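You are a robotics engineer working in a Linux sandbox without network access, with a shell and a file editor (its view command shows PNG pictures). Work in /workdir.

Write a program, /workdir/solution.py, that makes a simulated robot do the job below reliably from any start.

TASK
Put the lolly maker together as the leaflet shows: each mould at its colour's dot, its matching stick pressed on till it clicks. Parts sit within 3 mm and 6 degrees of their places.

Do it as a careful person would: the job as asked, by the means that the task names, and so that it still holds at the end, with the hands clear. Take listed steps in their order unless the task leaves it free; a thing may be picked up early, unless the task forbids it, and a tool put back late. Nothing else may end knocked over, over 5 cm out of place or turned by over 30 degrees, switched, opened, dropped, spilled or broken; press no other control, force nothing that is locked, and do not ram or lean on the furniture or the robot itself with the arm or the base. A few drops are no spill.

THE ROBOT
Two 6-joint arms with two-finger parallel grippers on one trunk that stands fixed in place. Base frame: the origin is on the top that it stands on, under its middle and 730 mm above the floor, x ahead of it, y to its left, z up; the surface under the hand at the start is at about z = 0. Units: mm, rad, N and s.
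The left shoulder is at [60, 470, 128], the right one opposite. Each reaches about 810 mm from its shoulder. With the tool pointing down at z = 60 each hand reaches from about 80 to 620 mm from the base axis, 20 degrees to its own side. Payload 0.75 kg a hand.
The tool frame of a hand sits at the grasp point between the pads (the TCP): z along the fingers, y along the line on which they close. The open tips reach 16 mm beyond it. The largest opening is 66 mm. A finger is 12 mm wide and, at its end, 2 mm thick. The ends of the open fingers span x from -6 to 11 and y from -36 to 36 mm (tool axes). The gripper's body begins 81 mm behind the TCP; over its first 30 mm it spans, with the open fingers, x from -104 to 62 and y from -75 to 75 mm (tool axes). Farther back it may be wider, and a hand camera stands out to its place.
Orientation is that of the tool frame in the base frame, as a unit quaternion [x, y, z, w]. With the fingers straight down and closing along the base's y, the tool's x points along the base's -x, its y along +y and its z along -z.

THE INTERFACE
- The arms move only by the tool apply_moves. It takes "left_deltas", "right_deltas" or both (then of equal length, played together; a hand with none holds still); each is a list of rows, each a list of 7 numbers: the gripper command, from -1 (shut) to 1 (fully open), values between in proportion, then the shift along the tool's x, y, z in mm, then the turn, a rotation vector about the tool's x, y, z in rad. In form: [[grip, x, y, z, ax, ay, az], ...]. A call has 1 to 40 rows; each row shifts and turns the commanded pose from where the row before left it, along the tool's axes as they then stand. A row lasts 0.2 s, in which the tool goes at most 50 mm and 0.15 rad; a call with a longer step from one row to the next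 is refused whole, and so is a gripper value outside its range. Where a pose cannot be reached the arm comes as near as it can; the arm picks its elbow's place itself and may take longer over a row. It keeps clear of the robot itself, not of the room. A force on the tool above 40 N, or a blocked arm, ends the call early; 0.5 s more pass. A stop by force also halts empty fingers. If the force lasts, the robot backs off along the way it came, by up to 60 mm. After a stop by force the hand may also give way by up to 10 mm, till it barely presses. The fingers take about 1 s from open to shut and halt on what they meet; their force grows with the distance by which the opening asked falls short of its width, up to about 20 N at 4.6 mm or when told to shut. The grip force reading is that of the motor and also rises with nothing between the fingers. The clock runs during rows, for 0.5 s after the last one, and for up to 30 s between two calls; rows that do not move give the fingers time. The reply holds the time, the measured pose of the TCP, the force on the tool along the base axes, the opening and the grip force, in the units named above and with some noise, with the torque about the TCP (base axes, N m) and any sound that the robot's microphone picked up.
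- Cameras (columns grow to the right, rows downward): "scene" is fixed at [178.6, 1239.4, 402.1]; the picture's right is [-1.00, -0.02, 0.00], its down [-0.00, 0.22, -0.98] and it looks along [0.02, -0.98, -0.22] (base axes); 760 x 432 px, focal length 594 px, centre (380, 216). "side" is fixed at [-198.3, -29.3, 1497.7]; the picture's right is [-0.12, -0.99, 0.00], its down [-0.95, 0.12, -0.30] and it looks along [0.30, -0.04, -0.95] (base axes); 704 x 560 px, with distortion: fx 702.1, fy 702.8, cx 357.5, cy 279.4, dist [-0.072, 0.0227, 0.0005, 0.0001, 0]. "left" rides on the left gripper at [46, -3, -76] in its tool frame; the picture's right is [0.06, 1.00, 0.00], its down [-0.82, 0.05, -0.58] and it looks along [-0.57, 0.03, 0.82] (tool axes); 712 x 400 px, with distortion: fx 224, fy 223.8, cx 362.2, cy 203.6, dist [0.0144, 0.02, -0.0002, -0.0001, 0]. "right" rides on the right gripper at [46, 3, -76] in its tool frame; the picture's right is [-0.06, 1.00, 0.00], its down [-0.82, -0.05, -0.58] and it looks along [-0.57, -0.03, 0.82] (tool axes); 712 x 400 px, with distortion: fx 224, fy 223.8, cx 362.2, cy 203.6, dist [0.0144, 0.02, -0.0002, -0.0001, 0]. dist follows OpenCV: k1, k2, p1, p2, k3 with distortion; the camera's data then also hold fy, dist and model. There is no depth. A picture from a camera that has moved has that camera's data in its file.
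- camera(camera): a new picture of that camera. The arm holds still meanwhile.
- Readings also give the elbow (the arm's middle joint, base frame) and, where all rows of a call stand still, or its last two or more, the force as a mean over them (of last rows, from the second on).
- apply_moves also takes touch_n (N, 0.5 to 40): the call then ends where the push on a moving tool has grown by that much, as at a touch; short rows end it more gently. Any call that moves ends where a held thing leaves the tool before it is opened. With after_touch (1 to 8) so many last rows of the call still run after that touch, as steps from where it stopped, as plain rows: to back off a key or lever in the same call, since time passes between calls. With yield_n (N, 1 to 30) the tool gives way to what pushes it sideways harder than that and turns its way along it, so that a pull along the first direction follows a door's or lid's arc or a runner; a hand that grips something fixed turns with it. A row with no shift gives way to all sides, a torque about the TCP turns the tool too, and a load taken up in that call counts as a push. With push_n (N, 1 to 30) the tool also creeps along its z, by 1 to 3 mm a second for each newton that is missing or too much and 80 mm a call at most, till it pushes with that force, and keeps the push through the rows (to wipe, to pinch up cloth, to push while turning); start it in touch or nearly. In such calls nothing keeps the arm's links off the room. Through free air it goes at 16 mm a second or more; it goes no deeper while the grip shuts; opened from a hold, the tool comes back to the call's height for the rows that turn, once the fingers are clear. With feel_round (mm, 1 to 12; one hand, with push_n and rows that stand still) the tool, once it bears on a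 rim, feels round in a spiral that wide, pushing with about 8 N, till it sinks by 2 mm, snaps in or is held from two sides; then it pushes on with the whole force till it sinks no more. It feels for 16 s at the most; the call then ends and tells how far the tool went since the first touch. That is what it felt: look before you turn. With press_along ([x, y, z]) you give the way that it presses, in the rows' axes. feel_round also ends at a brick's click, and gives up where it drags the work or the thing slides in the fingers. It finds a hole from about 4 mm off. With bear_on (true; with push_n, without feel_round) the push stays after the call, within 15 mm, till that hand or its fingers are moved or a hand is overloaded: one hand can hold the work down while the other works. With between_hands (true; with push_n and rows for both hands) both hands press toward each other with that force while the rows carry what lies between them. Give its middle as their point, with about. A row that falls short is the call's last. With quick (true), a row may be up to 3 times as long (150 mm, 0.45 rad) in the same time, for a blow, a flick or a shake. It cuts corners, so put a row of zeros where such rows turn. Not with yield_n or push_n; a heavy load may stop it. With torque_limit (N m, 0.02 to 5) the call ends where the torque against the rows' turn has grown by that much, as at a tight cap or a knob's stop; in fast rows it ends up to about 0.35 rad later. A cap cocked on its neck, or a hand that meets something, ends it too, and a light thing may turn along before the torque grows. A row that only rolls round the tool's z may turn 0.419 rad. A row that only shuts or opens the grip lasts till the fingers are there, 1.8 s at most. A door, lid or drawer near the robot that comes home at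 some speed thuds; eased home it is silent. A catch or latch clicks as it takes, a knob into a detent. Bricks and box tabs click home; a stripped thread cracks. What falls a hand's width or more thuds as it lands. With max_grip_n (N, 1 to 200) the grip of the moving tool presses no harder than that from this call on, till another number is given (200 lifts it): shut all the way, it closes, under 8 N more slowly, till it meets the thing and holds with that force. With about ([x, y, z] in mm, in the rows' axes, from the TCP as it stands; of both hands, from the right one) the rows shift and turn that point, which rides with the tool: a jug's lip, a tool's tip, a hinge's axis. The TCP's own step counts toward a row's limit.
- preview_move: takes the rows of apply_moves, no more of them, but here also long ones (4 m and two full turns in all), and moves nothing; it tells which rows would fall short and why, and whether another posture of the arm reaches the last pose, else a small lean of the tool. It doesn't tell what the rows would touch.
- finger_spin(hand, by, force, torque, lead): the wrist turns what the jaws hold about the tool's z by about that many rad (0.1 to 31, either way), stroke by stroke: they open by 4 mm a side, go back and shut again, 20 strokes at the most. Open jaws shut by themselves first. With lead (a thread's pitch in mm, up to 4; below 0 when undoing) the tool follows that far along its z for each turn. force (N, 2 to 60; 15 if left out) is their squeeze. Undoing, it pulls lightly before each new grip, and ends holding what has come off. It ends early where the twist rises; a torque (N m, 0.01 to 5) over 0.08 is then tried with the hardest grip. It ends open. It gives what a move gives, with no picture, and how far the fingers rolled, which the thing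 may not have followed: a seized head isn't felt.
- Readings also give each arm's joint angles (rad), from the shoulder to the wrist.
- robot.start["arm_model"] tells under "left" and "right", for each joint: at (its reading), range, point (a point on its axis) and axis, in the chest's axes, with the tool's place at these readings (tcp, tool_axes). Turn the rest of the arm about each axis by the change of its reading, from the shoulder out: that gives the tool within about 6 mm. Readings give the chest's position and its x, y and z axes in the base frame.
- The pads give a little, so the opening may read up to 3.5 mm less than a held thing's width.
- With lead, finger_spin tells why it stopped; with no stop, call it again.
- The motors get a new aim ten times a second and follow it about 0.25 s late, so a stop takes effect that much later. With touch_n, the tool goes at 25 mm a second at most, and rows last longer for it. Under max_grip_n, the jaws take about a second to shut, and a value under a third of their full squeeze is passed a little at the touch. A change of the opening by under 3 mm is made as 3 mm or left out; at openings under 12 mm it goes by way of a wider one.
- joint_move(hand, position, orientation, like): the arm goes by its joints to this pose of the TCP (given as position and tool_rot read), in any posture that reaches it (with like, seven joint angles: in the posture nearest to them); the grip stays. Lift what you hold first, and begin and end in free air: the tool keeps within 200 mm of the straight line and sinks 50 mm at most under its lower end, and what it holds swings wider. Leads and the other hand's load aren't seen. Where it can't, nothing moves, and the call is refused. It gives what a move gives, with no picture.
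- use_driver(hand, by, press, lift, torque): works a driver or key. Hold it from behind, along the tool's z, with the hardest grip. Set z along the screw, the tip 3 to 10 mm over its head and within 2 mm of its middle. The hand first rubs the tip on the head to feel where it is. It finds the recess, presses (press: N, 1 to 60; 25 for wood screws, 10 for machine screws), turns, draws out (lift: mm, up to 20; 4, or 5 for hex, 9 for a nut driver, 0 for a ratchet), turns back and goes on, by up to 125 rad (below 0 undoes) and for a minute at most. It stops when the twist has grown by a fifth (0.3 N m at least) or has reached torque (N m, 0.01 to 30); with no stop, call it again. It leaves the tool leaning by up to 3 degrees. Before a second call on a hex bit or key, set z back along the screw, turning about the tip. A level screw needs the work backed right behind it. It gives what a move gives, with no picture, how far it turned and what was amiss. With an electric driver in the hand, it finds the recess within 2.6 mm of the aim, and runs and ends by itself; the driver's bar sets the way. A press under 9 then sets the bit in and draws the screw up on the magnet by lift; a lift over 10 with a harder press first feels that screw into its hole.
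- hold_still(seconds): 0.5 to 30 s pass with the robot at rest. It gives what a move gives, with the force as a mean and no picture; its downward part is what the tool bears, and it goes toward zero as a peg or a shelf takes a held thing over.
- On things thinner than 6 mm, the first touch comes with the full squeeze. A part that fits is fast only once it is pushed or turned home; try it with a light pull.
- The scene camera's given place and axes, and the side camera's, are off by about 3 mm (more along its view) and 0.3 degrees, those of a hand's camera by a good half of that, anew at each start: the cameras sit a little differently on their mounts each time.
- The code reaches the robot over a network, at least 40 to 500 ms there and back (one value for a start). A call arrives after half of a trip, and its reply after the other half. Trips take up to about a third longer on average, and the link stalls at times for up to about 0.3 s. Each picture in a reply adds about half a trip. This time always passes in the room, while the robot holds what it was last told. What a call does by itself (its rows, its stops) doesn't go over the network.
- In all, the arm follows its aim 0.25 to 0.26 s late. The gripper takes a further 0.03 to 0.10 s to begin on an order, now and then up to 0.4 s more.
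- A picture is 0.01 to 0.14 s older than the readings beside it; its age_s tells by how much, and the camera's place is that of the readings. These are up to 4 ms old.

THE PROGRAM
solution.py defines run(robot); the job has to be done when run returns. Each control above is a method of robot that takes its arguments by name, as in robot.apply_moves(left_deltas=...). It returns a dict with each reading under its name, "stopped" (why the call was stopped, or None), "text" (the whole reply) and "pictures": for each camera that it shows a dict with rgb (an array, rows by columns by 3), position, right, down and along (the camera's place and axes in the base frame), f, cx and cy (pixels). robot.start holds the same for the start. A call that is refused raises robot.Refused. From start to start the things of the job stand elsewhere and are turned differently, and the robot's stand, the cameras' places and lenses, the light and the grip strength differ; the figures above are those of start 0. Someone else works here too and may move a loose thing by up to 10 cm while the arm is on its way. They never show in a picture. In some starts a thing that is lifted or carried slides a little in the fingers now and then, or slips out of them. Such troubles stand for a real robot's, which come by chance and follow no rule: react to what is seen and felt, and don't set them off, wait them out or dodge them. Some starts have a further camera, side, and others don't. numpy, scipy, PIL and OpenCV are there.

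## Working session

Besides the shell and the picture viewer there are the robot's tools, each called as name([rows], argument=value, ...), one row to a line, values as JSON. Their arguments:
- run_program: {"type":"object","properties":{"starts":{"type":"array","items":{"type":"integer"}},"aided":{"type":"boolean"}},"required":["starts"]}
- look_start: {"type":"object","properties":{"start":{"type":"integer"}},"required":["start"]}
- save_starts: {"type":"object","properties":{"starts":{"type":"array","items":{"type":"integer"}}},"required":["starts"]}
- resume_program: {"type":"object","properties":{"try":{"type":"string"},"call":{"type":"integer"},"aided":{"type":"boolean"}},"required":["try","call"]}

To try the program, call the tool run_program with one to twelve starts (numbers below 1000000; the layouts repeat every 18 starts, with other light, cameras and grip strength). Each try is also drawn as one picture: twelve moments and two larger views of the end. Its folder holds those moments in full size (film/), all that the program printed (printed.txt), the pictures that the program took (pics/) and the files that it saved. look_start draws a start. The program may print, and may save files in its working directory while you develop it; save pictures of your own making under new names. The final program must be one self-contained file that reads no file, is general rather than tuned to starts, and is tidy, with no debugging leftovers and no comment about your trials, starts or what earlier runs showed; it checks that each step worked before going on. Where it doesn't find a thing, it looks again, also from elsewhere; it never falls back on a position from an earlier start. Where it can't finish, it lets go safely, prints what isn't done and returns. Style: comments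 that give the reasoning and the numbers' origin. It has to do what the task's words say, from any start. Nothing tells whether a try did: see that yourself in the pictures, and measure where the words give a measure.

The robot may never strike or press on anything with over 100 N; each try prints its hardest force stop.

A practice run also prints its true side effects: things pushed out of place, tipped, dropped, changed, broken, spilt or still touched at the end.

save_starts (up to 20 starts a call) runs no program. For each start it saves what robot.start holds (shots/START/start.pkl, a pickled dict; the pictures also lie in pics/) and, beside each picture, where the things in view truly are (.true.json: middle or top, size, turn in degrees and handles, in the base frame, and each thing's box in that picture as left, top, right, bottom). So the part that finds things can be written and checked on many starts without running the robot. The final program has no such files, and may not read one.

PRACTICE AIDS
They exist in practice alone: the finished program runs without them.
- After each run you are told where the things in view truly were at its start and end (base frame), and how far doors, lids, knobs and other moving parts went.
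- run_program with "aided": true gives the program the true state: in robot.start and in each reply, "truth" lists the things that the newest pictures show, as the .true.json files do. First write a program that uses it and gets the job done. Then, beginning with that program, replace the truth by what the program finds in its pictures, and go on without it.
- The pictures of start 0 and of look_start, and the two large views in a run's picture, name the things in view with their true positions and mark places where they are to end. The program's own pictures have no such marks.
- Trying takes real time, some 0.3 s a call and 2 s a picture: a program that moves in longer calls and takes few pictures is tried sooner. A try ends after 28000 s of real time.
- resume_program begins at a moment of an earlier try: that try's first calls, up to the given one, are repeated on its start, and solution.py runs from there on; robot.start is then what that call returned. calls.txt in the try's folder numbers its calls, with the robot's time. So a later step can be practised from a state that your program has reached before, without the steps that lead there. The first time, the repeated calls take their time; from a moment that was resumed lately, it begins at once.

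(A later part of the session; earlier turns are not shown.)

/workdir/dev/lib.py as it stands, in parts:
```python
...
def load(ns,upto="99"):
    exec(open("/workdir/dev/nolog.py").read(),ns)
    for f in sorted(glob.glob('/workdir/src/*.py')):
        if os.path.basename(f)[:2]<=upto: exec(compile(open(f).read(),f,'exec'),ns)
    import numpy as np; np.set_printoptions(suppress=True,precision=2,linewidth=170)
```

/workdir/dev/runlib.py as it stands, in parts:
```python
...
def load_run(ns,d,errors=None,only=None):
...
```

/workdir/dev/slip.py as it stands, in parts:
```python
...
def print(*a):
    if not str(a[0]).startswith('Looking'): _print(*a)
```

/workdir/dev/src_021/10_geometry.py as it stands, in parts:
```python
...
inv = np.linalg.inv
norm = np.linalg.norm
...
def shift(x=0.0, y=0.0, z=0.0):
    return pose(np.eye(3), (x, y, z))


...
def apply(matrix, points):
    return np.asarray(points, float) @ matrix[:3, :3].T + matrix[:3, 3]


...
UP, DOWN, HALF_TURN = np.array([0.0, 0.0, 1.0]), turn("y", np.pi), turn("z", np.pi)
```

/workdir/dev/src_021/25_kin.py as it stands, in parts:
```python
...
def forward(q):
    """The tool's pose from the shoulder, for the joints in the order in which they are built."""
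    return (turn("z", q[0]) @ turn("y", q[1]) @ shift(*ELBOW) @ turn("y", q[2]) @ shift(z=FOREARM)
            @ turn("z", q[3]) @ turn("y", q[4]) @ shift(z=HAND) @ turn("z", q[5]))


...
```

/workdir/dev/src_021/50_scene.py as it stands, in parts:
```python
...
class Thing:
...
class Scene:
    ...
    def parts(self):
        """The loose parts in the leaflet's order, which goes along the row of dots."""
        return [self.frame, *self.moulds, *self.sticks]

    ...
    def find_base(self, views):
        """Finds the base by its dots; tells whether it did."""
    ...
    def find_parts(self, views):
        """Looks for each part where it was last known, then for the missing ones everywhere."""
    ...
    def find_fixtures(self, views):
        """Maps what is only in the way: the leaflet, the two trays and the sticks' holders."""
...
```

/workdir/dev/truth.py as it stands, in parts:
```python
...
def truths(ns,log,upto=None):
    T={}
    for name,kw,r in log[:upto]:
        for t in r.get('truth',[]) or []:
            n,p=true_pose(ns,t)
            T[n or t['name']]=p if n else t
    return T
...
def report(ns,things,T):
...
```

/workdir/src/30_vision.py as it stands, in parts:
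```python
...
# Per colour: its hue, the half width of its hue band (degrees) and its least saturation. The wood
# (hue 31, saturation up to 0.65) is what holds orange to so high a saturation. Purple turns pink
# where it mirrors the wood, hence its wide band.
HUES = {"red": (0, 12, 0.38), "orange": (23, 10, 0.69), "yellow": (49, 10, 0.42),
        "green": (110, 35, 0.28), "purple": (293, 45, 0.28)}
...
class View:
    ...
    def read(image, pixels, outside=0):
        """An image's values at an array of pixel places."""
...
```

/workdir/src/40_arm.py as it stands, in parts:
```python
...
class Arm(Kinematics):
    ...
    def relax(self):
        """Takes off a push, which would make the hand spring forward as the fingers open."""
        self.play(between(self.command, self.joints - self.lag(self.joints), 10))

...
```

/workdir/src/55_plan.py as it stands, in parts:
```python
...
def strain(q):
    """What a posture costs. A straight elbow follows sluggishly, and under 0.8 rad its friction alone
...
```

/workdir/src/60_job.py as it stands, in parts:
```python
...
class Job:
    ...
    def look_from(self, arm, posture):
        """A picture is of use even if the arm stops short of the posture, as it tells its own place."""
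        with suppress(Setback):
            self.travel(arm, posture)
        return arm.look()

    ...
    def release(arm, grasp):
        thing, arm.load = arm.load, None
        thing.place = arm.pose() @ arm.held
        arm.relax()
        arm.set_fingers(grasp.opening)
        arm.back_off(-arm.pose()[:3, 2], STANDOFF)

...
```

```bash
cd /workdir && python - <<'E'
import pickle,numpy as np
R={k:v for f in('/tmp/ca.pkl','/tmp/cb.pkl') for r in pickle.load(open(f,'rb')) for k,v in r.items()}
print([(k[2],[round(x[0],2) for x in v.values()]) for k,v in R.items() if '69' in k[0] and 'yellow' in k[1] and k[2] in(227,231,286,288,657,660,715,717,785)])
E
cat dev/sum.py | tail -22; python dev/ins.py runs/022_start64 596 609 m | cut -c1-200
```

```text
[(227, [0.6, 0.86, 0.91, 0.96]), (231, [0.27, 0.88, 0.92, 0.91]), (286, [0.58, 0.84, 0.9, 0.93]), (288, [0.34, 0.84, 0.88, 0.89]), (657, [0.59, 0.8, 0.81, 0.89]), (660, [0.53, 0.75, 0.87, 0.83]), (715, [0.62, 0.77, 0.82, 0.84]), (717, [0.53, 0.82, 0.82, 0.8]), (785, [0.31, 0.93, 0.92, 0.93])]
        elif k=='drop': o.append(f' DROP{i}{w[1].astype(int).tolist()}'); last=None
        elif k=='setback' and w[0]=='slip': pass
        elif k=='setback': o.append(f' !!{i} {w[0][:75]}!!'); last=None
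        elif k=='retry': o.append(f'(retry{i})')
        elif k=='press' and (not w[0] or w[3][2]>24): o.append(f'[{"" if w[0] else "NO "}{w[3][2]:.0f}N,{w[2][2]:.0f}]')
        elif k=='misses' and w[1].max()>1: o.append(f' cal{w[0]}{w[1]}')
        elif k=='missing' and w[0]: o.append(f' missing{w[0]}')
        elif k=='inspect': o.append(' i'); last=None
        elif k=='seated' and w[0]<25 and (w[0]>4.5 or w[1]>4): o.append(f'<{w[0]},{w[1]}>')
    heard=[(i,r['heard']) for i,(n,kw,r) in enumerate(log) if r.get('heard') and r['heard']!='snap']; snaps=sum(r.get('heard')=='snap' for n,kw,r in log)
    T=truth.truths(globals(),log); e=''
    if 'base' in T:
        bad=[]; b=T['base']; worst=[0,0]
        if b[1,1]*0+b[0,1]<0: b=b@HALF_TURN
        for n,h,m in [('frame',shift(z=36),16)]+[(f'{c} {k}',shift(44*(j-2),0,z),m) for k,z,m in(('mould',16,41),('stick',98,-10)) for j,c in enumerate(HUES)]:
            if n in T:
                dist=norm(apply(T[n],(0,0,m))-apply(b@h,(0,0,m))); ang=min(norm(difference(T[n]@w,b@h)[3:]) for w in(np.eye(4),HALF_TURN))/DEG
                if dist>2.5 or ang>4.5: bad.append(f'{n} {dist:.1f}/{ang:.0f}')
                worst=np.maximum(worst,[dist,ang])
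        e=f'snaps {snaps} worst {worst[0]:.1f}/{worst[1]:.0f} {bad[:3] or ""}'
    import re; keys=[re.sub(r'\d+','',x) for x in o]; o=[x for j,x in enumerate(o) if not(('!!' in x or 'missing' in x) and keys[:j].count(keys[j])>=2)]
    print(d[5:],len(log),''.join(o)[:1100],'\n   =>',e,Counter(h for i,h in heard) or '',open(d+'/printed.txt').read().strip().split('\n')[-2][-150:])
596 fit yellow stick n39 sh1.00 moved 0.5/0.9 z99.3 0.6,-0.2,1.3 ax0.4 ro0.3
597 seated 1.5 1.1
597 LEG green stick Ry90 18.9 True
597   r rows18 [ 211.9 -345.4   94.7] F[9. 5. 2.] o36.4 g0.0  
598 fit green stick n128 sh0.97 moved 0.5/0.4 z22.0 -0.4,-0.4,0.1 ax0.9 ro2.8
599   r rows8 [ 217.  -331.9   51.9] F[-0. -2.  8.] o36.4 g0.1  
600 settle 0 [[-1.1, -0.7, 0.8]]
600 fit green stick n162 sh0.95 moved 0.3/0.2 z22.2 -0.4,-0.6,0.3 ax0.8 ro3.0
601   r rows2 [ 218.6 -329.8   44.5] F[ 0. -3.  8.] o36.4 g0.1  
602   r rows2 [ 220.  -326.2   38.6] F[ 0. -1.  8.] o36.4 g0.1  
603   r rows1 [ 220.8 -324.3   32.9] F[ 1. -2.  7.] o36.4 g0.0  
604   r rows2 [ 221.7 -323.4   28.7] F[ 1. -2.  8.] o36.4 g0.0  
605   r rows2 [ 220.7 -323.5   27.9] F[-1.  1.  3.] o36.4 g0.1  
606   r rows3 [ 220.7 -323.5   27.9] F[-0.  1.  3.] o36.4 g0.1  
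607   r rows9 [ 213.6 -344.9   93. ] F[ 2.  3. -9.] o36.4 g0.0  
608 setback the arm is in its own way
608   r rows10 [ 215.5 -346.6  170.9] F[ 4.  1. -8.] o36.4 g0.1  
609   r rows0 [ 215.3 -346.9  170.8] F[ 1. -0.  5.] o36.4 g0.1  
```

```bash
cd /workdir && python - <<'E'
import pickle,glob,sys,numpy as np
log=pickle.load(open('runs/022_start64/calls.pkl','rb'))
for i in(604,605): print(log[i][2]['right_joint angles'],log[i][2]['right_position'],log[i][2]['right_tool_rot'],[l for l in log[i][2]['text'].split('\n') if 'reach' in l])
sys.path.insert(0,'dev'); import lib,truth; lib.load(globals(),'55')
q=np.delete(log[605][2]['right_joint angles'],2); print(norm(apply(forward(q),(0,0,-45))+100*UP), strain(q))
E=[]
for d in sorted(glob.glob('runs/01[4-8]_*')+glob.glob('runs/02*')):
    try:
        if 'put together' not in open(d+'/printed.txt').read(): continue
    except Exception: continue
    log=pickle.load(open(d+'/calls.pkl','rb')); T=truth.truths(globals(),log)
    if 'base' not in T: continue
    b=T['base']; b=b@HALF_TURN if b[0,1]<0 else b
    for k,z,m in(('mould',16,41),('stick',98,-10)):
        for j,c in enumerate(HUES):
            n=f'{c} {k}'; h=b@shift(44*(j-2),0,z); rel=inv(h)@T[n]
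            E.append((k=='stick',norm(apply(rel,(0,0,m))-[0,0,m]),np.degrees(np.arccos(min(1,rel[2,2]))),np.degrees(np.arcsin(abs(rel[0,1]))),norm(rel[:3,3])))
E=np.array(E); np.set_printoptions(precision=1,suppress=True)
for s in(0,1): print(s,(E[:,0]==s).sum(),np.percentile(E[E[:,0]==s,1:],[50,90,99,100],axis=0).T)
print({k:v for k,v in log[-1][2].get('truth',[{}])[0].items()} if log[-1][2].get('truth') else [r['truth'][0] for n,k,r in log if r.get('truth')][-1])
E
```

```text
[0.56, -0.358, 0.0, 2.716, 0.37, 0.565, 2.133] [217.9, -325.2, 27.3] [0.793, 0.588, 0.129, -0.089] []
[0.565, -0.358, 0.0, 2.719, 0.365, 0.562, 2.138] [216.9, -325.5, 26.6] [0.792, 0.59, 0.128, -0.086] ["right hand out of reach, approached as far as the arm can: row 2 (row 2: the arm would meet the robot's body; short by 3.0 mm and 0.0 rad)"]
205.51592513991304 0.3799999999999992
0 300 [[1.  1.5 2.2 2.5]
 [0.  0.  0.  1. ]
 [0.  2.  3.  4. ]
 [1.  1.5 2.2 2.5]]
1 300 [[1.  1.7 2.2 2.5]
 [0.  2.  3.  3. ]
 [0.  1.  2.  5. ]
 [1.1 1.6 2.3 2.7]]
{'name': 'lolly maker base', 'centre': [265.0, -241.0, 32.0], 'size': [274.0, 100.0, 64.0], 'yaw': -87.0, 'tilt': 0, 'foot_top_z': [0.0, 64.0]}
```

```bash
cd /workdir && python - <<'E'
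import sys; sys.path.insert(0,'dev'); from sub import sub
sub('src/30_vision.py',('"yellow": (49, 10, 0.42)','"yellow": (48, 10, 0.42)'),
('(hue 31, saturation up to 0.65) is what','(hue 27 to 35, saturation up to 0.65) is what'))
sub('src/60_job.py',('''        arm.relax()
''','''        with suppress(Setback):
            arm.relax()
'''))
s=open('src/10_geometry.py').read()
open('src/10_geometry.py','w').write('''"""Puts the lolly maker together: the frame on the base, each mould at its dot, each stick pressed on.

The hands truly lie millimetres and degrees from where they are read, so both arms are first
calibrated on the base's dots. The parts are then found with the hand cameras and brought to their
places one by one. Each is measured again before it is gripped, in the fingers, and once let go.
Whatever doesn't go as meant leads to an empty hand and a new look at the whole table.
"""

'''+s)
E
sed -n 4,10p src/30_vision.py; ./build.sh dev/rec.py; python dev/p2.py 2>&1 | tail -3; head -12 dev/p2.py
```

```text
# ------------------------------------------------------------------------------------------------

# Per colour: its hue, the half width of its hue band (degrees) and its least saturation. The wood
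# (hue 27 to 35, saturation up to 0.65) is what holds orange to so high a saturation. Purple turns pink
# where it mirrors the wood, hence its wide band.
HUES = {"red": (0, 12, 0.38), "orange": (23, 10, 0.69), "yellow": (48, 10, 0.42),
        "green": (110, 35, 0.28), "purple": (293, 45, 0.28)}
    d=sys.argv[1]; K=int(sys.argv[2])
      ~~~~~~~~^^^
IndexError: list index out of range
import sys,time,pickle; sys.path.insert(0,'dev'); import lib,runlib,truth,draw; lib.load(globals(),'55')
# p2.py run K: replays the K-th survey with the others known; shows the fits for the missing ones
d=sys.argv[1]; K=int(sys.argv[2])
notes=pickle.load(open(d+'/notes.pkl','rb')); sv=[n for n in notes if n[0]=='survey']
log=pickle.load(open(d+'/calls.pkl','rb')); end=sv[K][2]
cams=[i for i in range(end) if log[i][0]=='camera'][-24:]
log,arms,views=runlib.load_run(globals(),d,only=cams); vs=list(views.values())
T=truth.truths(globals(),log,end)
sc=Scene(); sc.set_order(tuple(HUES)); sc.find_fixtures(vs)
for t in [sc.base]+sc.parts(): t.place=sv[K][1].get(t.name)
if len(sys.argv)>3:
    for t in sc.parts():
```

```bash
cd /workdir && cat > dev/p3.py <<'E'
# replays the first survey of runs from scratch; prints worst errors
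import sys,time,pickle; sys.path.insert(0,'dev'); import lib,runlib,truth; lib.load(globals(),'55')
for d in sys.argv[1:]:
    notes=pickle.load(open(d+'/notes.pkl','rb')); sv=[n for n in notes if n[0]=='survey'][0]; cal=[n[2] for n in notes if n[0]=='cal'][0]
    log,arms,views=runlib.load_run(globals(),d,only=range(cal,sv[2])); vs=list(views.values())
    T=truth.truths(globals(),log,sv[2])
    sc=Scene(); sc.find_fixtures(vs); sc.find_base(vs); sc.find_parts(vs)
    rep=truth.report(globals(),[sc.base]+sc.parts(),T).split()
    bad=[r for r in rep if 'NONE' in r or ':' not in r or float(r.split(':')[1].split('/')[0])>3 or float(r.split('/')[1])>6]
    tr=[round(norm(t[:2,3]-T[n]['centre'][:2])) for t,n in zip(sc.trays,('lolly maker parts tray','lolly maker fittings tray'))]
    print(d[5:],bad,'trays',tr,'holders',round(norm(sc.holders.place[:2,3]-T['lolly maker fittings tray']['centre'][:2])),flush=True)
E
ls -d runs/022_* runs/021_start{63,56} runs/020_start{51,53,46,44} runs/018_start{29,38} > /tmp/rl.txt; time (python dev/p3.py $(sed -n 'p;n' /tmp/rl.txt) & python dev/p3.py $(sed -n 'n;p' /tmp/rl.txt); wait) 2>&1 | tail -22
```

```text
found orange mould 3 0.89
found yellow mould 3 0.99
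found green mould 3 0.99
found purple mould 3 0.98
found red stick 3 0.97
found orange stick 3 0.98
found yellow stick 3 0.97
found green stick 3 0.97
found purple stick 3 0.99
022_start77 [] trays [5, 1] holders 3
frames [np.float64(0.12), np.float64(0.99), np.float64(0.37), np.float64(0.65)]
found red mould 3 1.0
found orange mould 3 0.97
found yellow mould 3 1.0
found green mould 3 0.99
found purple mould 3 0.99
found red stick 3 0.98
found orange stick 3 0.97
found yellow stick 3 0.97
found green stick 3 0.95
found purple stick 3 0.98
022_start81 ['ff:4.4/0'] trays [4, 16] holders 14
real	3m3.269s
user	6m0.165s
sys	0m0.872s
```

```bash
cd /workdir && (python dev/p3.py $(sed -n 'p;n' /tmp/rl.txt) > /tmp/a.txt & python dev/p3.py $(sed -n 'n;p' /tmp/rl.txt) > /tmp/b.txt; wait); cat /tmp/a.txt /tmp/b.txt | grep start; cat /tmp/a.txt /tmp/b.txt | grep found | awk '$5<0.87' | tr '\n' ';'
```

```text
018_start29 ['os:5.8/29'] trays [2, 7] holders 7
020_start44 ['rs:2.8/18'] trays [4, 4] holders 3
020_start51 ['om:3.3/1'] trays [6, 10] holders 6
021_start56 ['ff:3.3/2'] trays [8, 9] holders 6
022_start42 [] trays [4, 1] holders 3
022_start54 ['om:3.1/1', 'rs:4.0/4', 'os:4.2/4', 'ys:4.5/2', 'ps:4.7/1'] trays [5, 3] holders 6
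022_start64 [] trays [2, 6] holders 5
022_start68 ['ps:2.1/7'] trays [7, 6] holders 7
022_start73 [] trays [6, 8] holders 6
022_start77 [] trays [5, 1] holders 3
018_start38 ['os:3.2/2'] trays [8, 7] holders 5
020_start46 [] trays [2, 4] holders 5
020_start53 ['os:7.4/43', 'ps:4.1/1'] trays [1, 7] holders 4
021_start63 ['ff:3.2/1', 'rm:4.0/1', 'om:4.1/2', 'ym:4.4/2', 'gm:4.5/3', 'pm:5.1/1'] trays [8, 16] holders 13
022_start49 [] trays [5, 8] holders 6
022_start62 ['rs:2.9/18'] trays [1, 4] holders 1
022_start65 ['os:4.0/29'] trays [3, 5] holders 7
022_start69 [] trays [6, 12] holders 7
022_start76 [] trays [4, 2] holders 3
022_start81 ['ff:4.4/0'] trays [4, 16] holders 14
found orange stick 5 0.78;found orange mould 5 0.79;
```

```bash
cd /workdir && python - <<'E'
import sys,pickle; sys.path.insert(0,'dev'); import lib,truth; lib.load(globals(),'55')
for d,nm in(('018_start29','orange stick'),('020_start44','red stick'),('020_start53','orange stick'),('022_start62','red stick'),('022_start65','orange stick')):
    notes=pickle.load(open(f'runs/{d}/notes.pkl','rb')); log=pickle.load(open(f'runs/{d}/calls.pkl','rb')); sv=[n for n in notes if n[0]=='survey'][0]
    T=truth.truths(globals(),log,sv[2]); th=Thing('stick','red')
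    f=[n for n in notes if n[0]=='fit' and n[1][0]==nm and n[2]>sv[2]][1]
    print(d,truth.err(globals(),th,sv[1][nm],T[nm]),'| close:',truth.err(globals(),th,f[1][2],T[nm]),round(f[1][4],2))
E
```

```text
018_start29 -10.7,-4.3,4.0 ax28.3 ro28.2 | close: -11.4,-4.4,3.9 ax28.2 ro28.1 0.99
020_start44 -2.8,-3.4,-0.8 ax18.3 ro18.2 | close: -2.6,-2.4,-1.0 ax18.2 ro18.2 0.95
020_start53 -0.5,-4.8,2.1 ax43.6 ro43.4 | close: -1.8,-5.1,2.9 ax43.8 ro43.1 0.99
022_start62 -2.5,-2.8,-0.5 ax18.0 ro17.9 | close: -2.0,-2.7,-0.9 ax18.0 ro18.0 0.97
022_start65 -9.3,-4.6,-0.1 ax28.0 ro28.2 | close: -11.3,-5.7,0.8 ax27.9 ro27.9 0.97
```

run_program(starts=[69,82,83,84,85,86,87,88,89,91,92,93], aided=true)

```text
start 69: the program ran to its end; ended at 1241 s after 825 calls; force stops 0; side effects: none; picture: runs/023_start69/film.png
truly, at the start (base frame, mm): lolly maker base middle [280.0, -100.0, 32.0], turned -90.0 degrees; lolly frame middle [440.0, 163.0, 19.0], turned -97.0 degrees; red lolly mould middle [340.0, 157.0, 46.0], turned -152.0 degrees; orange lolly mould middle [267.0, 315.0, 46.0], turned -105.0 degrees; yellow lolly mould middle [150.0, 125.0, 41.0], turned -63.0 degrees; green lolly mould middle [333.0, 276.0, 46.0], turned -63.0 degrees; purple lolly mould middle [206.0, 232.0, 46.0], turned 21.0 degrees; red lolly stick middle [226.0, -448.0, 25.0], turned -29.0 degrees; orange lolly stick middle [213.0, -534.0, 25.0], turned -73.0 degrees; yellow lolly stick middle [379.0, -304.0, 26.0], turned 75.0 degrees; green lolly stick middle [162.0, -272.0, 20.0], turned -86.0 degrees; purple lolly stick middle [316.0, -469.0, 25.0], turned -145.0 degrees; lolly maker parts tray middle [330.0, 215.0, 5.0], turned -90.0 degrees; lolly maker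 leaflet middle [604.0, -96.0, 133.0], turned -89.0 degrees; lolly maker fittings tray middle [308.0, -443.0, 36.0], turned -95.0 degrees
truly, at the end (base frame, mm): lolly maker base middle [280.0, -100.0, 32.0], turned -90.0 degrees; lolly frame middle [280.0, -99.0, 52.0], turned -90.0 degrees; red lolly mould middle [280.0, -12.0, 57.0], turned -90.0 degrees; orange lolly mould middle [279.0, -56.0, 57.0], turned -90.0 degrees; yellow lolly mould middle [279.0, -99.0, 57.0], turned -90.0 degrees; green lolly mould middle [280.0, -143.0, 57.0], turned 90.0 degrees; purple lolly mould middle [279.0, -188.0, 57.0], turned 90.0 degrees; red lolly stick middle [281.0, -12.0, 88.0], turned -90.0 degrees; orange lolly stick middle [279.0, -56.0, 89.0], turned -90.0 degrees; yellow lolly stick middle [279.0, -99.0, 88.0], turned -90.0 degrees; green lolly stick middle [281.0, -143.0, 88.0], turned -89.0 degrees; purple lolly stick middle [280.0, -188.0, 88.0], turned -89.0 degrees; lolly maker fittings tray middle [308.0, -446.0, 36.0], turned -94.0 degrees; lolly maker parts tray middle [330.0, 215.0, 5.0], turned -90.0 degrees
The lolly maker is put together.
calls 826 cpu 84

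start 82: the program ran to its end; ended at 1359 s after 890 calls; force stops 0; side effects: none; picture: runs/023_start82/film.png
truly, at the start (base frame, mm): lolly maker base middle [280.0, -50.0, 32.0], turned -90.0 degrees; lolly frame middle [410.0, 265.0, 21.0], turned -90.0 degrees; red lolly mould middle [326.0, 193.0, 46.0], turned -81.0 degrees; orange lolly mould middle [149.0, 341.0, 41.0], turned 19.0 degrees; yellow lolly mould middle [158.0, 161.0, 41.0], turned -98.0 degrees; green lolly mould middle [330.0, 309.0, 46.0], turned 118.0 degrees; purple lolly mould middle [248.0, 287.0, 46.0], turned -2.0 degrees; red lolly stick middle [276.0, -338.0, 25.0], turned -175.0 degrees; orange lolly stick middle [301.0, -561.0, 20.0], turned -128.0 degrees; yellow lolly stick middle [430.0, -292.0, 24.0], turned 46.0 degrees; green lolly stick middle [229.0, -287.0, 25.0], turned -105.0 degrees; purple lolly stick middle [421.0, -426.0, 25.0], turned -151.0 degrees; lolly maker parts tray middle [330.0, 265.0, 5.0], turned -90.0 degrees; lolly maker leaflet middle [594.0, 33.0, 133.0], turned -87.0 degrees; lolly maker fittings tray middle [331.0, -369.0, 36.0], turned -89.0 degrees
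truly, at the end (base frame, mm): lolly maker base middle [280.0, -50.0, 32.0], turned -90.0 degrees; lolly frame middle [279.0, -50.0, 52.0], turned 90.0 degrees; red lolly mould middle [279.0, 38.0, 57.0], turned -91.0 degrees; orange lolly mould middle [280.0, -6.0, 57.0], turned -90.0 degrees; yellow lolly mould middle [279.0, -49.0, 57.0], turned -90.0 degrees; green lolly mould middle [279.0, -93.0, 57.0], turned 90.0 degrees; purple lolly mould middle [280.0, -138.0, 57.0], turned 90.0 degrees; red lolly stick middle [280.0, 38.0, 88.0], turned 90.0 degrees; orange lolly stick middle [280.0, -6.0, 88.0], turned -89.0 degrees; yellow lolly stick middle [279.0, -49.0, 88.0], turned -89.0 degrees; green lolly stick middle [278.0, -93.0, 88.0], turned -89.0 degrees; purple lolly stick middle [281.0, -138.0, 88.0], turned -90.0 degrees; lolly maker fittings tray middle [331.0, -369.0, 36.0], turned -89.0 degrees; lolly maker parts tray middle [330.0, 265.0, 5.0], turned -90.0 degrees
Looking again, as the arm is in its own way.
The lolly maker is put together.
calls 891 cpu 95

start 83: the program ran to its end; ended at 1418 s after 973 calls; force stops 0; side effects: none; picture: runs/023_start83/film.png
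truly, at the start (base frame, mm): lolly maker base middle [280.0, -100.0, 32.0], turned -90.0 degrees; lolly frame middle [404.0, 87.0, 19.0], turned -94.0 degrees; red lolly mould middle [311.0, 178.0, 46.0], turned -91.0 degrees; orange lolly mould middle [148.0, 323.0, 41.0], turned 48.0 degrees; yellow lolly mould middle [159.0, 160.0, 41.0], turned 162.0 degrees; green lolly mould middle [302.0, 247.0, 46.0], turned 33.0 degrees; purple lolly mould middle [238.0, 222.0, 46.0], turned -107.0 degrees; red lolly stick middle [230.0, -420.0, 25.0], turned 41.0 degrees; orange lolly stick middle [229.0, -603.0, 25.0], turned 134.0 degrees; yellow lolly stick middle [420.0, -388.0, 25.0], turned 100.0 degrees; green lolly stick middle [282.0, -326.0, 24.0], turned 29.0 degrees; purple lolly stick middle [314.0, -503.0, 25.0], turned 90.0 degrees; lolly maker parts tray middle [336.0, 233.0, 5.0], turned -91.0 degrees; lolly maker leaflet middle [603.0, -91.0, 133.0], turned -89.0 degrees; lolly maker fittings tray middle [333.0, -454.0, 36.0], turned -89.0 degrees
truly, at the end (base frame, mm): lolly maker base middle [280.0, -100.0, 32.0], turned -90.0 degrees; lolly frame middle [281.0, -100.0, 52.0], turned -90.0 degrees; red lolly mould middle [280.0, -12.0, 57.0], turned 88.0 degrees; orange lolly mould middle [280.0, -56.0, 57.0], turned 92.0 degrees; yellow lolly mould middle [280.0, -101.0, 57.0], turned 90.0 degrees; green lolly mould middle [281.0, -143.0, 57.0], turned 91.0 degrees; purple lolly mould middle [282.0, -187.0, 57.0], turned -90.0 degrees; red lolly stick middle [280.0, -12.0, 88.0], turned 91.0 degrees; orange lolly stick middle [280.0, -56.0, 89.0], turned -91.0 degrees; yellow lolly stick middle [279.0, -101.0, 88.0], turned -89.0 degrees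; green lolly stick middle [280.0, -143.0, 88.0], turned -90.0 degrees; purple lolly stick middle [281.0, -187.0, 88.0], turned -90.0 degrees; lolly maker fittings tray middle [333.0, -454.0, 36.0], turned -89.0 degrees; lolly maker parts tray middle [336.0, 233.0, 5.0], turned -91.0 degrees
Looking again, as the fingers didn't close on the red stick as meant.
The lolly maker is put together.
calls 974 cpu 105

start 84: the program ran to its end; ended at 1259 s after 833 calls; force stops 0; side effects: none; picture: runs/023_start84/film.png
truly, at the start (base frame, mm): lolly maker base middle [280.0, -100.0, 32.0], turned -90.0 degrees; lolly frame middle [411.0, 310.0, 19.0], turned -75.0 degrees; red lolly mould middle [325.0, 126.0, 46.0], turned 125.0 degrees; orange lolly mould middle [211.0, 300.0, 46.0], turned -82.0 degrees; yellow lolly mould middle [152.0, 129.0, 41.0], turned -3.0 degrees; green lolly mould middle [305.0, 270.0, 46.0], turned -90.0 degrees; purple lolly mould middle [262.0, 166.0, 46.0], turned 87.0 degrees; red lolly stick middle [249.0, -461.0, 25.0], turned 108.0 degrees; orange lolly stick middle [274.0, -571.0, 22.0], turned 143.0 degrees; yellow lolly stick middle [419.0, -383.0, 25.0], turned 47.0 degrees; green lolly stick middle [218.0, -325.0, 25.0], turned -102.0 degrees; purple lolly stick middle [430.0, -513.0, 24.0], turned 28.0 degrees; lolly maker parts tray middle [330.0, 215.0, 5.0], turned -90.0 degrees; lolly maker leaflet middle [600.0, -130.0, 133.0], turned -88.0 degrees; lolly maker fittings tray middle [323.0, -438.0, 36.0], turned -93.0 degrees
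truly, at the end (base frame, mm): lolly maker base middle [280.0, -100.0, 32.0], turned -90.0 degrees; lolly frame middle [280.0, -99.0, 52.0], turned -90.0 degrees; red lolly mould middle [280.0, -11.0, 57.0], turned -91.0 degrees; orange lolly mould middle [279.0, -55.0, 57.0], turned -90.0 degrees; yellow lolly mould middle [279.0, -99.0, 57.0], turned -90.0 degrees; green lolly mould middle [281.0, -142.0, 57.0], turned 90.0 degrees; purple lolly mould middle [281.0, -187.0, 57.0], turned 91.0 degrees; red lolly stick middle [280.0, -11.0, 88.0], turned 90.0 degrees; orange lolly stick middle [279.0, -55.0, 89.0], turned -89.0 degrees; yellow lolly stick middle [280.0, -99.0, 88.0], turned -90.0 degrees; green lolly stick middle [281.0, -142.0, 88.0], turned -90.0 degrees; purple lolly stick middle [281.0, -187.0, 88.0], turned -90.0 degrees; lolly maker fittings tray middle [323.0, -438.0, 36.0], turned -93.0 degrees; lolly maker parts tray middle [330.0, 215.0, 5.0], turned -90.0 degrees
The lolly maker is put together.
calls 834 cpu 88

start 85: the program ran to its end; ended at 1520 s after 867 calls; force stops 0; side effects: none; picture: runs/023_start85/film.png
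truly, at the start (base frame, mm): lolly maker base middle [283.0, -149.0, 32.0], turned -91.0 degrees; lolly frame middle [494.0, 234.0, 19.0], turned 12.0 degrees; red lolly mould middle [318.0, 167.0, 46.0], turned -90.0 degrees; orange lolly mould middle [246.0, 300.0, 46.0], turned -178.0 degrees; yellow lolly mould middle [247.0, 87.0, 46.0], turned 151.0 degrees; green lolly mould middle [318.0, 277.0, 46.0], turned -90.0 degrees; purple lolly mould middle [233.0, 236.0, 46.0], turned -55.0 degrees; red lolly stick middle [264.0, -436.0, 22.0], turned -16.0 degrees; orange lolly stick middle [236.0, -548.0, 25.0], turned -127.0 degrees; yellow lolly stick middle [421.0, -407.0, 25.0], turned -105.0 degrees; green lolly stick middle [213.0, -339.0, 25.0], turned -50.0 degrees; purple lolly stick middle [343.0, -503.0, 25.0], turned -170.0 degrees; lolly maker parts tray middle [343.0, 222.0, 5.0], turned -90.0 degrees; lolly maker leaflet middle [610.0, -89.0, 133.0], turned -92.0 degrees; lolly maker fittings tray middle [330.0, -465.0, 36.0], turned -91.0 degrees
truly, at the end (base frame, mm): lolly maker base middle [283.0, -149.0, 32.0], turned -91.0 degrees; lolly frame middle [283.0, -149.0, 52.0], turned -90.0 degrees; red lolly mould middle [283.0, -61.0, 57.0], turned 90.0 degrees; orange lolly mould middle [283.0, -105.0, 57.0], turned 91.0 degrees; yellow lolly mould middle [282.0, -149.0, 57.0], turned 90.0 degrees; green lolly mould middle [283.0, -192.0, 57.0], turned -90.0 degrees; purple lolly mould middle [282.0, -237.0, 57.0], turned 90.0 degrees; red lolly stick middle [284.0, -61.0, 88.0], turned 89.0 degrees; orange lolly stick middle [282.0, -105.0, 88.0], turned -89.0 degrees; yellow lolly stick middle [282.0, -149.0, 88.0], turned -90.0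 degrees; green lolly stick middle [283.0, -192.0, 88.0], turned -89.0 degrees; purple lolly stick middle [281.0, -237.0, 88.0], turned -90.0 degrees; lolly maker fittings tray middle [330.0, -465.0, 36.0], turned -91.0 degrees; lolly maker parts tray middle [343.0, 222.0, 5.0], turned -90.0 degrees
The lolly maker is put together.
calls 868 cpu 93

start 86: the program ran to its end; ended at 1158 s after 846 calls; force stops 0; side effects: none; picture: runs/023_start86/film.png
truly, at the start (base frame, mm): lolly maker base middle [280.0, -100.0, 32.0], turned -90.0 degrees; lolly frame middle [469.0, 243.0, 19.0], turned -48.0 degrees; red lolly mould middle [305.0, 160.0, 46.0], turned -90.0 degrees; orange lolly mould middle [213.0, 325.0, 46.0], turned 4.0 degrees; yellow lolly mould middle [288.0, 84.0, 46.0], turned 144.0 degrees; green lolly mould middle [305.0, 270.0, 46.0], turned -90.0 degrees; purple lolly mould middle [157.0, 187.0, 41.0], turned 78.0 degrees; red lolly stick middle [209.0, -437.0, 24.0], turned -137.0 degrees; orange lolly stick middle [214.0, -610.0, 20.0], turned -25.0 degrees; yellow lolly stick middle [327.0, -402.0, 25.0], turned 159.0 degrees; green lolly stick middle [142.0, -314.0, 20.0], turned 120.0 degrees; purple lolly stick middle [300.0, -507.0, 25.0], turned 82.0 degrees; lolly maker parts tray middle [330.0, 215.0, 5.0], turned -90.0 degrees; lolly maker leaflet middle [595.0, -100.0, 133.0], turned -90.0 degrees; lolly maker fittings tray middle [309.0, -431.0, 36.0], turned -89.0 degrees
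truly, at the end (base frame, mm): lolly maker base middle [280.0, -100.0, 32.0], turned -90.0 degrees; lolly frame middle [280.0, -100.0, 52.0], turned -90.0 degrees; red lolly mould middle [280.0, -12.0, 57.0], turned 88.0 degrees; orange lolly mould middle [279.0, -56.0, 57.0], turned -90.0 degrees; yellow lolly mould middle [281.0, -101.0, 57.0], turned 90.0 degrees; green lolly mould middle [279.0, -144.0, 57.0], turned 90.0 degrees; purple lolly mould middle [280.0, -188.0, 57.0], turned 89.0 degrees; red lolly stick middle [279.0, -12.0, 88.0], turned 90.0 degrees; orange lolly stick middle [278.0, -56.0, 89.0], turned -90.0 degrees; yellow lolly stick middle [280.0, -101.0, 88.0], turned -90.0 degrees; green lolly stick middle [278.0, -144.0, 88.0], turned -89.0 degrees; purple lolly stick middle [279.0, -188.0, 88.0], turned -90.0 degrees; lolly maker fittings tray middle [309.0, -430.0, 36.0], turned -89.0 degrees; lolly maker parts tray middle [330.0, 215.0, 5.0], turned -90.0 degrees
Looking again, as stopped in row 12 (right hand): the held thing left the tool; the commanded pose is now the measured one.
The lolly maker is put together.
calls 847 cpu 95

start 87: the program ran to its end; ended at 1348 s after 825 calls; force stops 0; side effects: none; picture: runs/023_start87/film.png
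truly, at the start (base frame, mm): lolly maker base middle [280.0, -100.0, 32.0], turned -90.0 degrees; lolly frame middle [440.0, 163.0, 19.0], turned -97.0 degrees; red lolly mould middle [340.0, 157.0, 46.0], turned -152.0 degrees; orange lolly mould middle [267.0, 315.0, 46.0], turned -104.0 degrees; yellow lolly mould middle [150.0, 125.0, 41.0], turned -63.0 degrees; green lolly mould middle [333.0, 276.0, 46.0], turned -63.0 degrees; purple lolly mould middle [206.0, 232.0, 46.0], turned 21.0 degrees; red lolly stick middle [226.0, -448.0, 25.0], turned -29.0 degrees; orange lolly stick middle [213.0, -534.0, 25.0], turned -73.0 degrees; yellow lolly stick middle [379.0, -304.0, 26.0], turned 75.0 degrees; green lolly stick middle [162.0, -272.0, 20.0], turned -86.0 degrees; purple lolly stick middle [316.0, -468.0, 25.0], turned -145.0 degrees; lolly maker parts tray middle [330.0, 215.0, 5.0], turned -90.0 degrees; lolly maker leaflet middle [604.0, -96.0, 133.0], turned -89.0 degrees; lolly maker fittings tray middle [308.0, -443.0, 36.0], turned -94.0 degrees
truly, at the end (base frame, mm): lolly maker base middle [280.0, -100.0, 32.0], turned -90.0 degrees; lolly frame middle [280.0, -100.0, 52.0], turned 90.0 degrees; red lolly mould middle [280.0, -12.0, 57.0], turned -89.0 degrees; orange lolly mould middle [280.0, -56.0, 57.0], turned -90.0 degrees; yellow lolly mould middle [280.0, -100.0, 57.0], turned -90.0 degrees; green lolly mould middle [280.0, -144.0, 57.0], turned 89.0 degrees; purple lolly mould middle [280.0, -189.0, 57.0], turned 89.0 degrees; red lolly stick middle [281.0, -12.0, 88.0], turned -90.0 degrees; orange lolly stick middle [280.0, -56.0, 88.0], turned -90.0 degrees; yellow lolly stick middle [280.0, -100.0, 88.0], turned -89.0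 degrees; green lolly stick middle [280.0, -144.0, 88.0], turned -90.0 degrees; purple lolly stick middle [281.0, -189.0, 88.0], turned -90.0 degrees; lolly maker fittings tray middle [307.0, -446.0, 36.0], turned -94.0 degrees; lolly maker parts tray middle [330.0, 215.0, 5.0], turned -90.0 degrees
The lolly maker is put together.
calls 826 cpu 85

start 88: the program ran to its end; ended at 1225 s after 854 calls; force stops 0; side effects: none; picture: runs/023_start88/film.png
truly, at the start (base frame, mm): lolly maker base middle [285.0, -103.0, 32.0], turned -90.0 degrees; lolly frame middle [475.0, 285.0, 16.0], turned 104.0 degrees; red lolly mould middle [327.0, 148.0, 46.0], turned 135.0 degrees; orange lolly mould middle [220.0, 331.0, 46.0], turned -80.0 degrees; yellow lolly mould middle [242.0, 124.0, 46.0], turned -54.0 degrees; green lolly mould middle [324.0, 304.0, 46.0], turned 174.0 degrees; purple lolly mould middle [146.0, 253.0, 41.0], turned -124.0 degrees; red lolly stick middle [237.0, -428.0, 25.0], turned -71.0 degrees; orange lolly stick middle [273.0, -509.0, 22.0], turned -126.0 degrees; yellow lolly stick middle [396.0, -396.0, 25.0], turned -141.0 degrees; green lolly stick middle [217.0, -365.0, 25.0], turned 147.0 degrees; purple lolly stick middle [418.0, -475.0, 25.0], turned -140.0 degrees; lolly maker parts tray middle [330.0, 215.0, 5.0], turned -90.0 degrees; lolly maker leaflet middle [609.0, -109.0, 133.0], turned -91.0 degrees; lolly maker fittings tray middle [316.0, -437.0, 36.0], turned -82.0 degrees
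truly, at the end (base frame, mm): lolly maker base middle [285.0, -103.0, 32.0], turned -90.0 degrees; lolly frame middle [286.0, -102.0, 52.0], turned 90.0 degrees; red lolly mould middle [285.0, -15.0, 57.0], turned -90.0 degrees; orange lolly mould middle [286.0, -58.0, 57.0], turned -90.0 degrees; yellow lolly mould middle [285.0, -103.0, 57.0], turned -90.0 degrees; green lolly mould middle [286.0, -146.0, 57.0], turned 88.0 degrees; purple lolly mould middle [285.0, -191.0, 57.0], turned 89.0 degrees; red lolly stick middle [285.0, -15.0, 88.0], turned 91.0 degrees; orange lolly stick middle [285.0, -58.0, 88.0], turned -88.0 degrees; yellow lolly stick middle [285.0, -103.0, 89.0], turned -90.0 degrees; green lolly stick middle [285.0, -146.0, 88.0], turned -90.0 degrees; purple lolly stick middle [285.0, -191.0, 89.0], turned -90.0 degrees; lolly maker fittings tray middle [317.0, -436.0, 36.0], turned -83.0 degrees; lolly maker parts tray middle [330.0, 215.0, 5.0], turned -90.0 degrees
The lolly maker is put together.
calls 855 cpu 97

start 89: the program ran to its end; ended at 1314 s after 818 calls; force stops 0; side effects: none; picture: runs/023_start89/film.png
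truly, at the start (base frame, mm): lolly maker base middle [280.0, -100.0, 32.0], turned -90.0 degrees; lolly frame middle [409.0, 282.0, 19.0], turned -99.0 degrees; red lolly mould middle [314.0, 164.0, 46.0], turned -89.0 degrees; orange lolly mould middle [260.0, 328.0, 46.0], turned -89.0 degrees; yellow lolly mould middle [245.0, 113.0, 46.0], turned 87.0 degrees; green lolly mould middle [311.0, 274.0, 46.0], turned -89.0 degrees; purple lolly mould middle [237.0, 180.0, 46.0], turned -163.0 degrees; red lolly stick middle [212.0, -405.0, 25.0], turned -56.0 degrees; orange lolly stick middle [246.0, -574.0, 27.0], turned 99.0 degrees; yellow lolly stick middle [355.0, -379.0, 25.0], turned 151.0 degrees; green lolly stick middle [243.0, -335.0, 25.0], turned -52.0 degrees; purple lolly stick middle [391.0, -501.0, 25.0], turned 2.0 degrees; lolly maker parts tray middle [338.0, 220.0, 5.0], turned -89.0 degrees; lolly maker leaflet middle [596.0, -101.0, 133.0], turned -89.0 degrees; lolly maker fittings tray middle [331.0, -419.0, 36.0], turned -90.0 degrees
truly, at the end (base frame, mm): lolly maker base middle [280.0, -100.0, 32.0], turned -90.0 degrees; lolly frame middle [280.0, -100.0, 52.0], turned -90.0 degrees; red lolly mould middle [279.0, -11.0, 57.0], turned -90.0 degrees; orange lolly mould middle [281.0, -55.0, 57.0], turned -92.0 degrees; yellow lolly mould middle [280.0, -100.0, 57.0], turned 91.0 degrees; green lolly mould middle [279.0, -143.0, 57.0], turned 90.0 degrees; purple lolly mould middle [279.0, -188.0, 57.0], turned -90.0 degrees; red lolly stick middle [280.0, -11.0, 88.0], turned 91.0 degrees; orange lolly stick middle [280.0, -55.0, 89.0], turned -90.0 degrees; yellow lolly stick middle [280.0, -100.0, 89.0], turned -90.0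 degrees; green lolly stick middle [280.0, -143.0, 89.0], turned -89.0 degrees; purple lolly stick middle [279.0, -187.0, 89.0], turned -92.0 degrees; lolly maker fittings tray middle [331.0, -419.0, 36.0], turned -90.0 degrees; lolly maker parts tray middle [338.0, 220.0, 5.0], turned -89.0 degrees
The lolly maker is put together.
calls 819 cpu 87

start 91: the program ran to its end; ended at 1239 s after 811 calls; force stops 0; side effects: none; picture: runs/023_start91/film.png
truly, at the start (base frame, mm): lolly maker base middle [322.0, -98.0, 32.0], turned -91.0 degrees; lolly frame middle [410.0, 215.0, 21.0], turned -90.0 degrees; red lolly mould middle [305.0, 160.0, 46.0], turned -90.0 degrees; orange lolly mould middle [215.0, 289.0, 46.0], turned -126.0 degrees; yellow lolly mould middle [171.0, 114.0, 41.0], turned 141.0 degrees; green lolly mould middle [305.0, 270.0, 46.0], turned -90.0 degrees; purple lolly mould middle [153.0, 206.0, 41.0], turned -39.0 degrees; red lolly stick middle [239.0, -409.0, 25.0], turned -67.0 degrees; orange lolly stick middle [290.0, -594.0, 20.0], turned -109.0 degrees; yellow lolly stick middle [354.0, -391.0, 25.0], turned -88.0 degrees; green lolly stick middle [272.0, -287.0, 24.0], turned 156.0 degrees; purple lolly stick middle [435.0, -495.0, 25.0], turned 160.0 degrees; lolly maker parts tray middle [330.0, 215.0, 5.0], turned -90.0 degrees; lolly maker leaflet middle [593.0, -75.0, 133.0], turned -88.0 degrees; lolly maker fittings tray middle [328.0, -422.0, 36.0], turned -91.0 degrees
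truly, at the end (base frame, mm): lolly maker base middle [322.0, -98.0, 32.0], turned -91.0 degrees; lolly frame middle [322.0, -98.0, 52.0], turned -91.0 degrees; red lolly mould middle [323.0, -9.0, 57.0], turned -91.0 degrees; orange lolly mould middle [322.0, -54.0, 57.0], turned 88.0 degrees; yellow lolly mould middle [322.0, -97.0, 57.0], turned 88.0 degrees; green lolly mould middle [322.0, -142.0, 57.0], turned 89.0 degrees; purple lolly mould middle [321.0, -186.0, 57.0], turned 88.0 degrees; red lolly stick middle [323.0, -9.0, 88.0], turned 89.0 degrees; orange lolly stick middle [321.0, -54.0, 88.0], turned -91.0 degrees; yellow lolly stick middle [321.0, -97.0, 88.0], turned -91.0 degrees; green lolly stick middle [322.0, -142.0, 89.0], turned -90.0 degrees; purple lolly stick middle [320.0, -186.0, 88.0], turned -91.0 degrees; lolly maker fittings tray middle [328.0, -422.0, 36.0], turned -91.0 degrees; lolly maker parts tray middle [330.0, 215.0, 5.0], turned -90.0 degrees
The lolly maker is put together.
calls 812 cpu 90

start 92: the program ran to its end; ended at 1460 s after 829 calls; force stops 0; side effects: none; picture: runs/023_start92/film.png
truly, at the start (base frame, mm): lolly maker base middle [265.0, -101.0, 32.0], turned -88.0 degrees; lolly frame middle [490.0, 198.0, 19.0], turned -164.0 degrees; red lolly mould middle [305.0, 194.0, 46.0], turned 176.0 degrees; orange lolly mould middle [166.0, 330.0, 41.0], turned 116.0 degrees; yellow lolly mould middle [245.0, 144.0, 46.0], turned 37.0 degrees; green lolly mould middle [346.0, 294.0, 46.0], turned -81.0 degrees; purple lolly mould middle [209.0, 223.0, 46.0], turned 171.0 degrees; red lolly stick middle [276.0, -461.0, 68.0], turned -92.0 degrees; orange lolly stick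 middle [216.0, -603.0, 26.0], turned -109.0 degrees; yellow lolly stick middle [405.0, -408.0, 25.0], turned -125.0 degrees; green lolly stick middle [254.0, -374.0, 25.0], turned 145.0 degrees; purple lolly stick middle [405.0, -492.0, 25.0], turned -96.0 degrees; lolly maker parts tray middle [330.0, 215.0, 5.0], turned -90.0 degrees; lolly maker leaflet middle [608.0, -136.0, 133.0], turned -92.0 degrees; lolly maker fittings tray middle [321.0, -462.0, 36.0], turned -92.0 degrees
truly, at the end (base frame, mm): lolly maker base middle [265.0, -101.0, 32.0], turned -88.0 degrees; lolly frame middle [264.0, -102.0, 52.0], turned -88.0 degrees; red lolly mould middle [262.0, -13.0, 57.0], turned 91.0 degrees; orange lolly mould middle [263.0, -58.0, 57.0], turned -88.0 degrees; yellow lolly mould middle [264.0, -102.0, 57.0], turned -87.0 degrees; green lolly mould middle [265.0, -146.0, 57.0], turned -88.0 degrees; purple lolly mould middle [267.0, -190.0, 57.0], turned -89.0 degrees; red lolly stick middle [261.0, -13.0, 88.0], turned -88.0 degrees; orange lolly stick middle [263.0, -58.0, 88.0], turned -88.0 degrees; yellow lolly stick middle [265.0, -102.0, 88.0], turned -87.0 degrees; green lolly stick middle [264.0, -146.0, 88.0], turned -88.0 degrees; purple lolly stick middle [268.0, -190.0, 88.0], turned -87.0 degrees; lolly maker fittings tray middle [321.0, -462.0, 36.0], turned -92.0 degrees; lolly maker parts tray middle [330.0, 215.0, 5.0], turned -90.0 degrees
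Looking again, as stopped in row 8 (right hand): the held thing left the tool; the commanded pose is now the measured one.
The lolly maker is put together.
calls 830 cpu 90

start 93: the program ran to its end; ended at 955 s after 713 calls; force stops 0; side effects: none; picture: runs/023_start93/film.png
truly, at the start (base frame, mm): lolly maker base middle [280.0, 0.0, 32.0], turned -90.0 degrees; lolly frame middle [398.0, 407.0, 19.0], turned 89.0 degrees; red lolly mould middle [327.0, 274.0, 46.0], turned -165.0 degrees; orange lolly mould middle [146.0, 305.0, 41.0], turned 18.0 degrees; yellow lolly mould middle [242.0, 232.0, 46.0], turned -136.0 degrees; green lolly mould middle [327.0, 355.0, 46.0], turned 60.0 degrees; purple lolly mould middle [263.0, 328.0, 46.0], turned 100.0 degrees; red lolly stick middle [163.0, -349.0, 20.0], turned -101.0 degrees; orange lolly stick middle [238.0, -482.0, 25.0], turned 116.0 degrees; yellow lolly stick middle [354.0, -281.0, 25.0], turned -128.0 degrees; green lolly stick middle [207.0, -227.0, 26.0], turned 150.0 degrees; purple lolly stick middle [332.0, -462.0, 25.0], turned -62.0 degrees; lolly maker leaflet middle [598.0, 19.0, 133.0], turned -88.0 degrees; lolly maker parts tray middle [330.0, 315.0, 5.0], turned -90.0 degrees; lolly maker fittings tray middle [325.0, -361.0, 36.0], turned -92.0 degrees
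truly, at the end (base frame, mm): lolly maker base middle [280.0, 0.0, 32.0], turned -90.0 degrees; lolly frame middle [280.0, 0.0, 52.0], turned 90.0 degrees; red lolly mould middle [280.0, 88.0, 57.0], turned 90.0 degrees; orange lolly mould middle [280.0, 44.0, 57.0], turned -89.0 degrees; yellow lolly mould middle [280.0, 1.0, 57.0], turned -88.0 degrees; green lolly mould middle [281.0, -43.0, 57.0], turned 89.0 degrees; purple lolly mould middle [281.0, -88.0, 57.0], turned 90.0 degrees; red lolly stick middle [280.0, 88.0, 88.0], turned 90.0 degrees; orange lolly stick middle [280.0, 44.0, 88.0], turned 91.0 degrees; yellow lolly stick middle [280.0, 1.0, 89.0], turned -90.0 degrees; green lolly stick middle [281.0, -43.0, 88.0], turned -90.0 degrees; purple lolly stick middle [281.0, -88.0, 89.0], turned -90.0 degrees; lolly maker fittings tray middle [325.0, -361.0, 36.0], turned -92.0 degrees; lolly maker parts tray middle [330.0, 315.0, 5.0], turned -90.0 degrees
The lolly maker is put together.
calls 714 cpu 74
```

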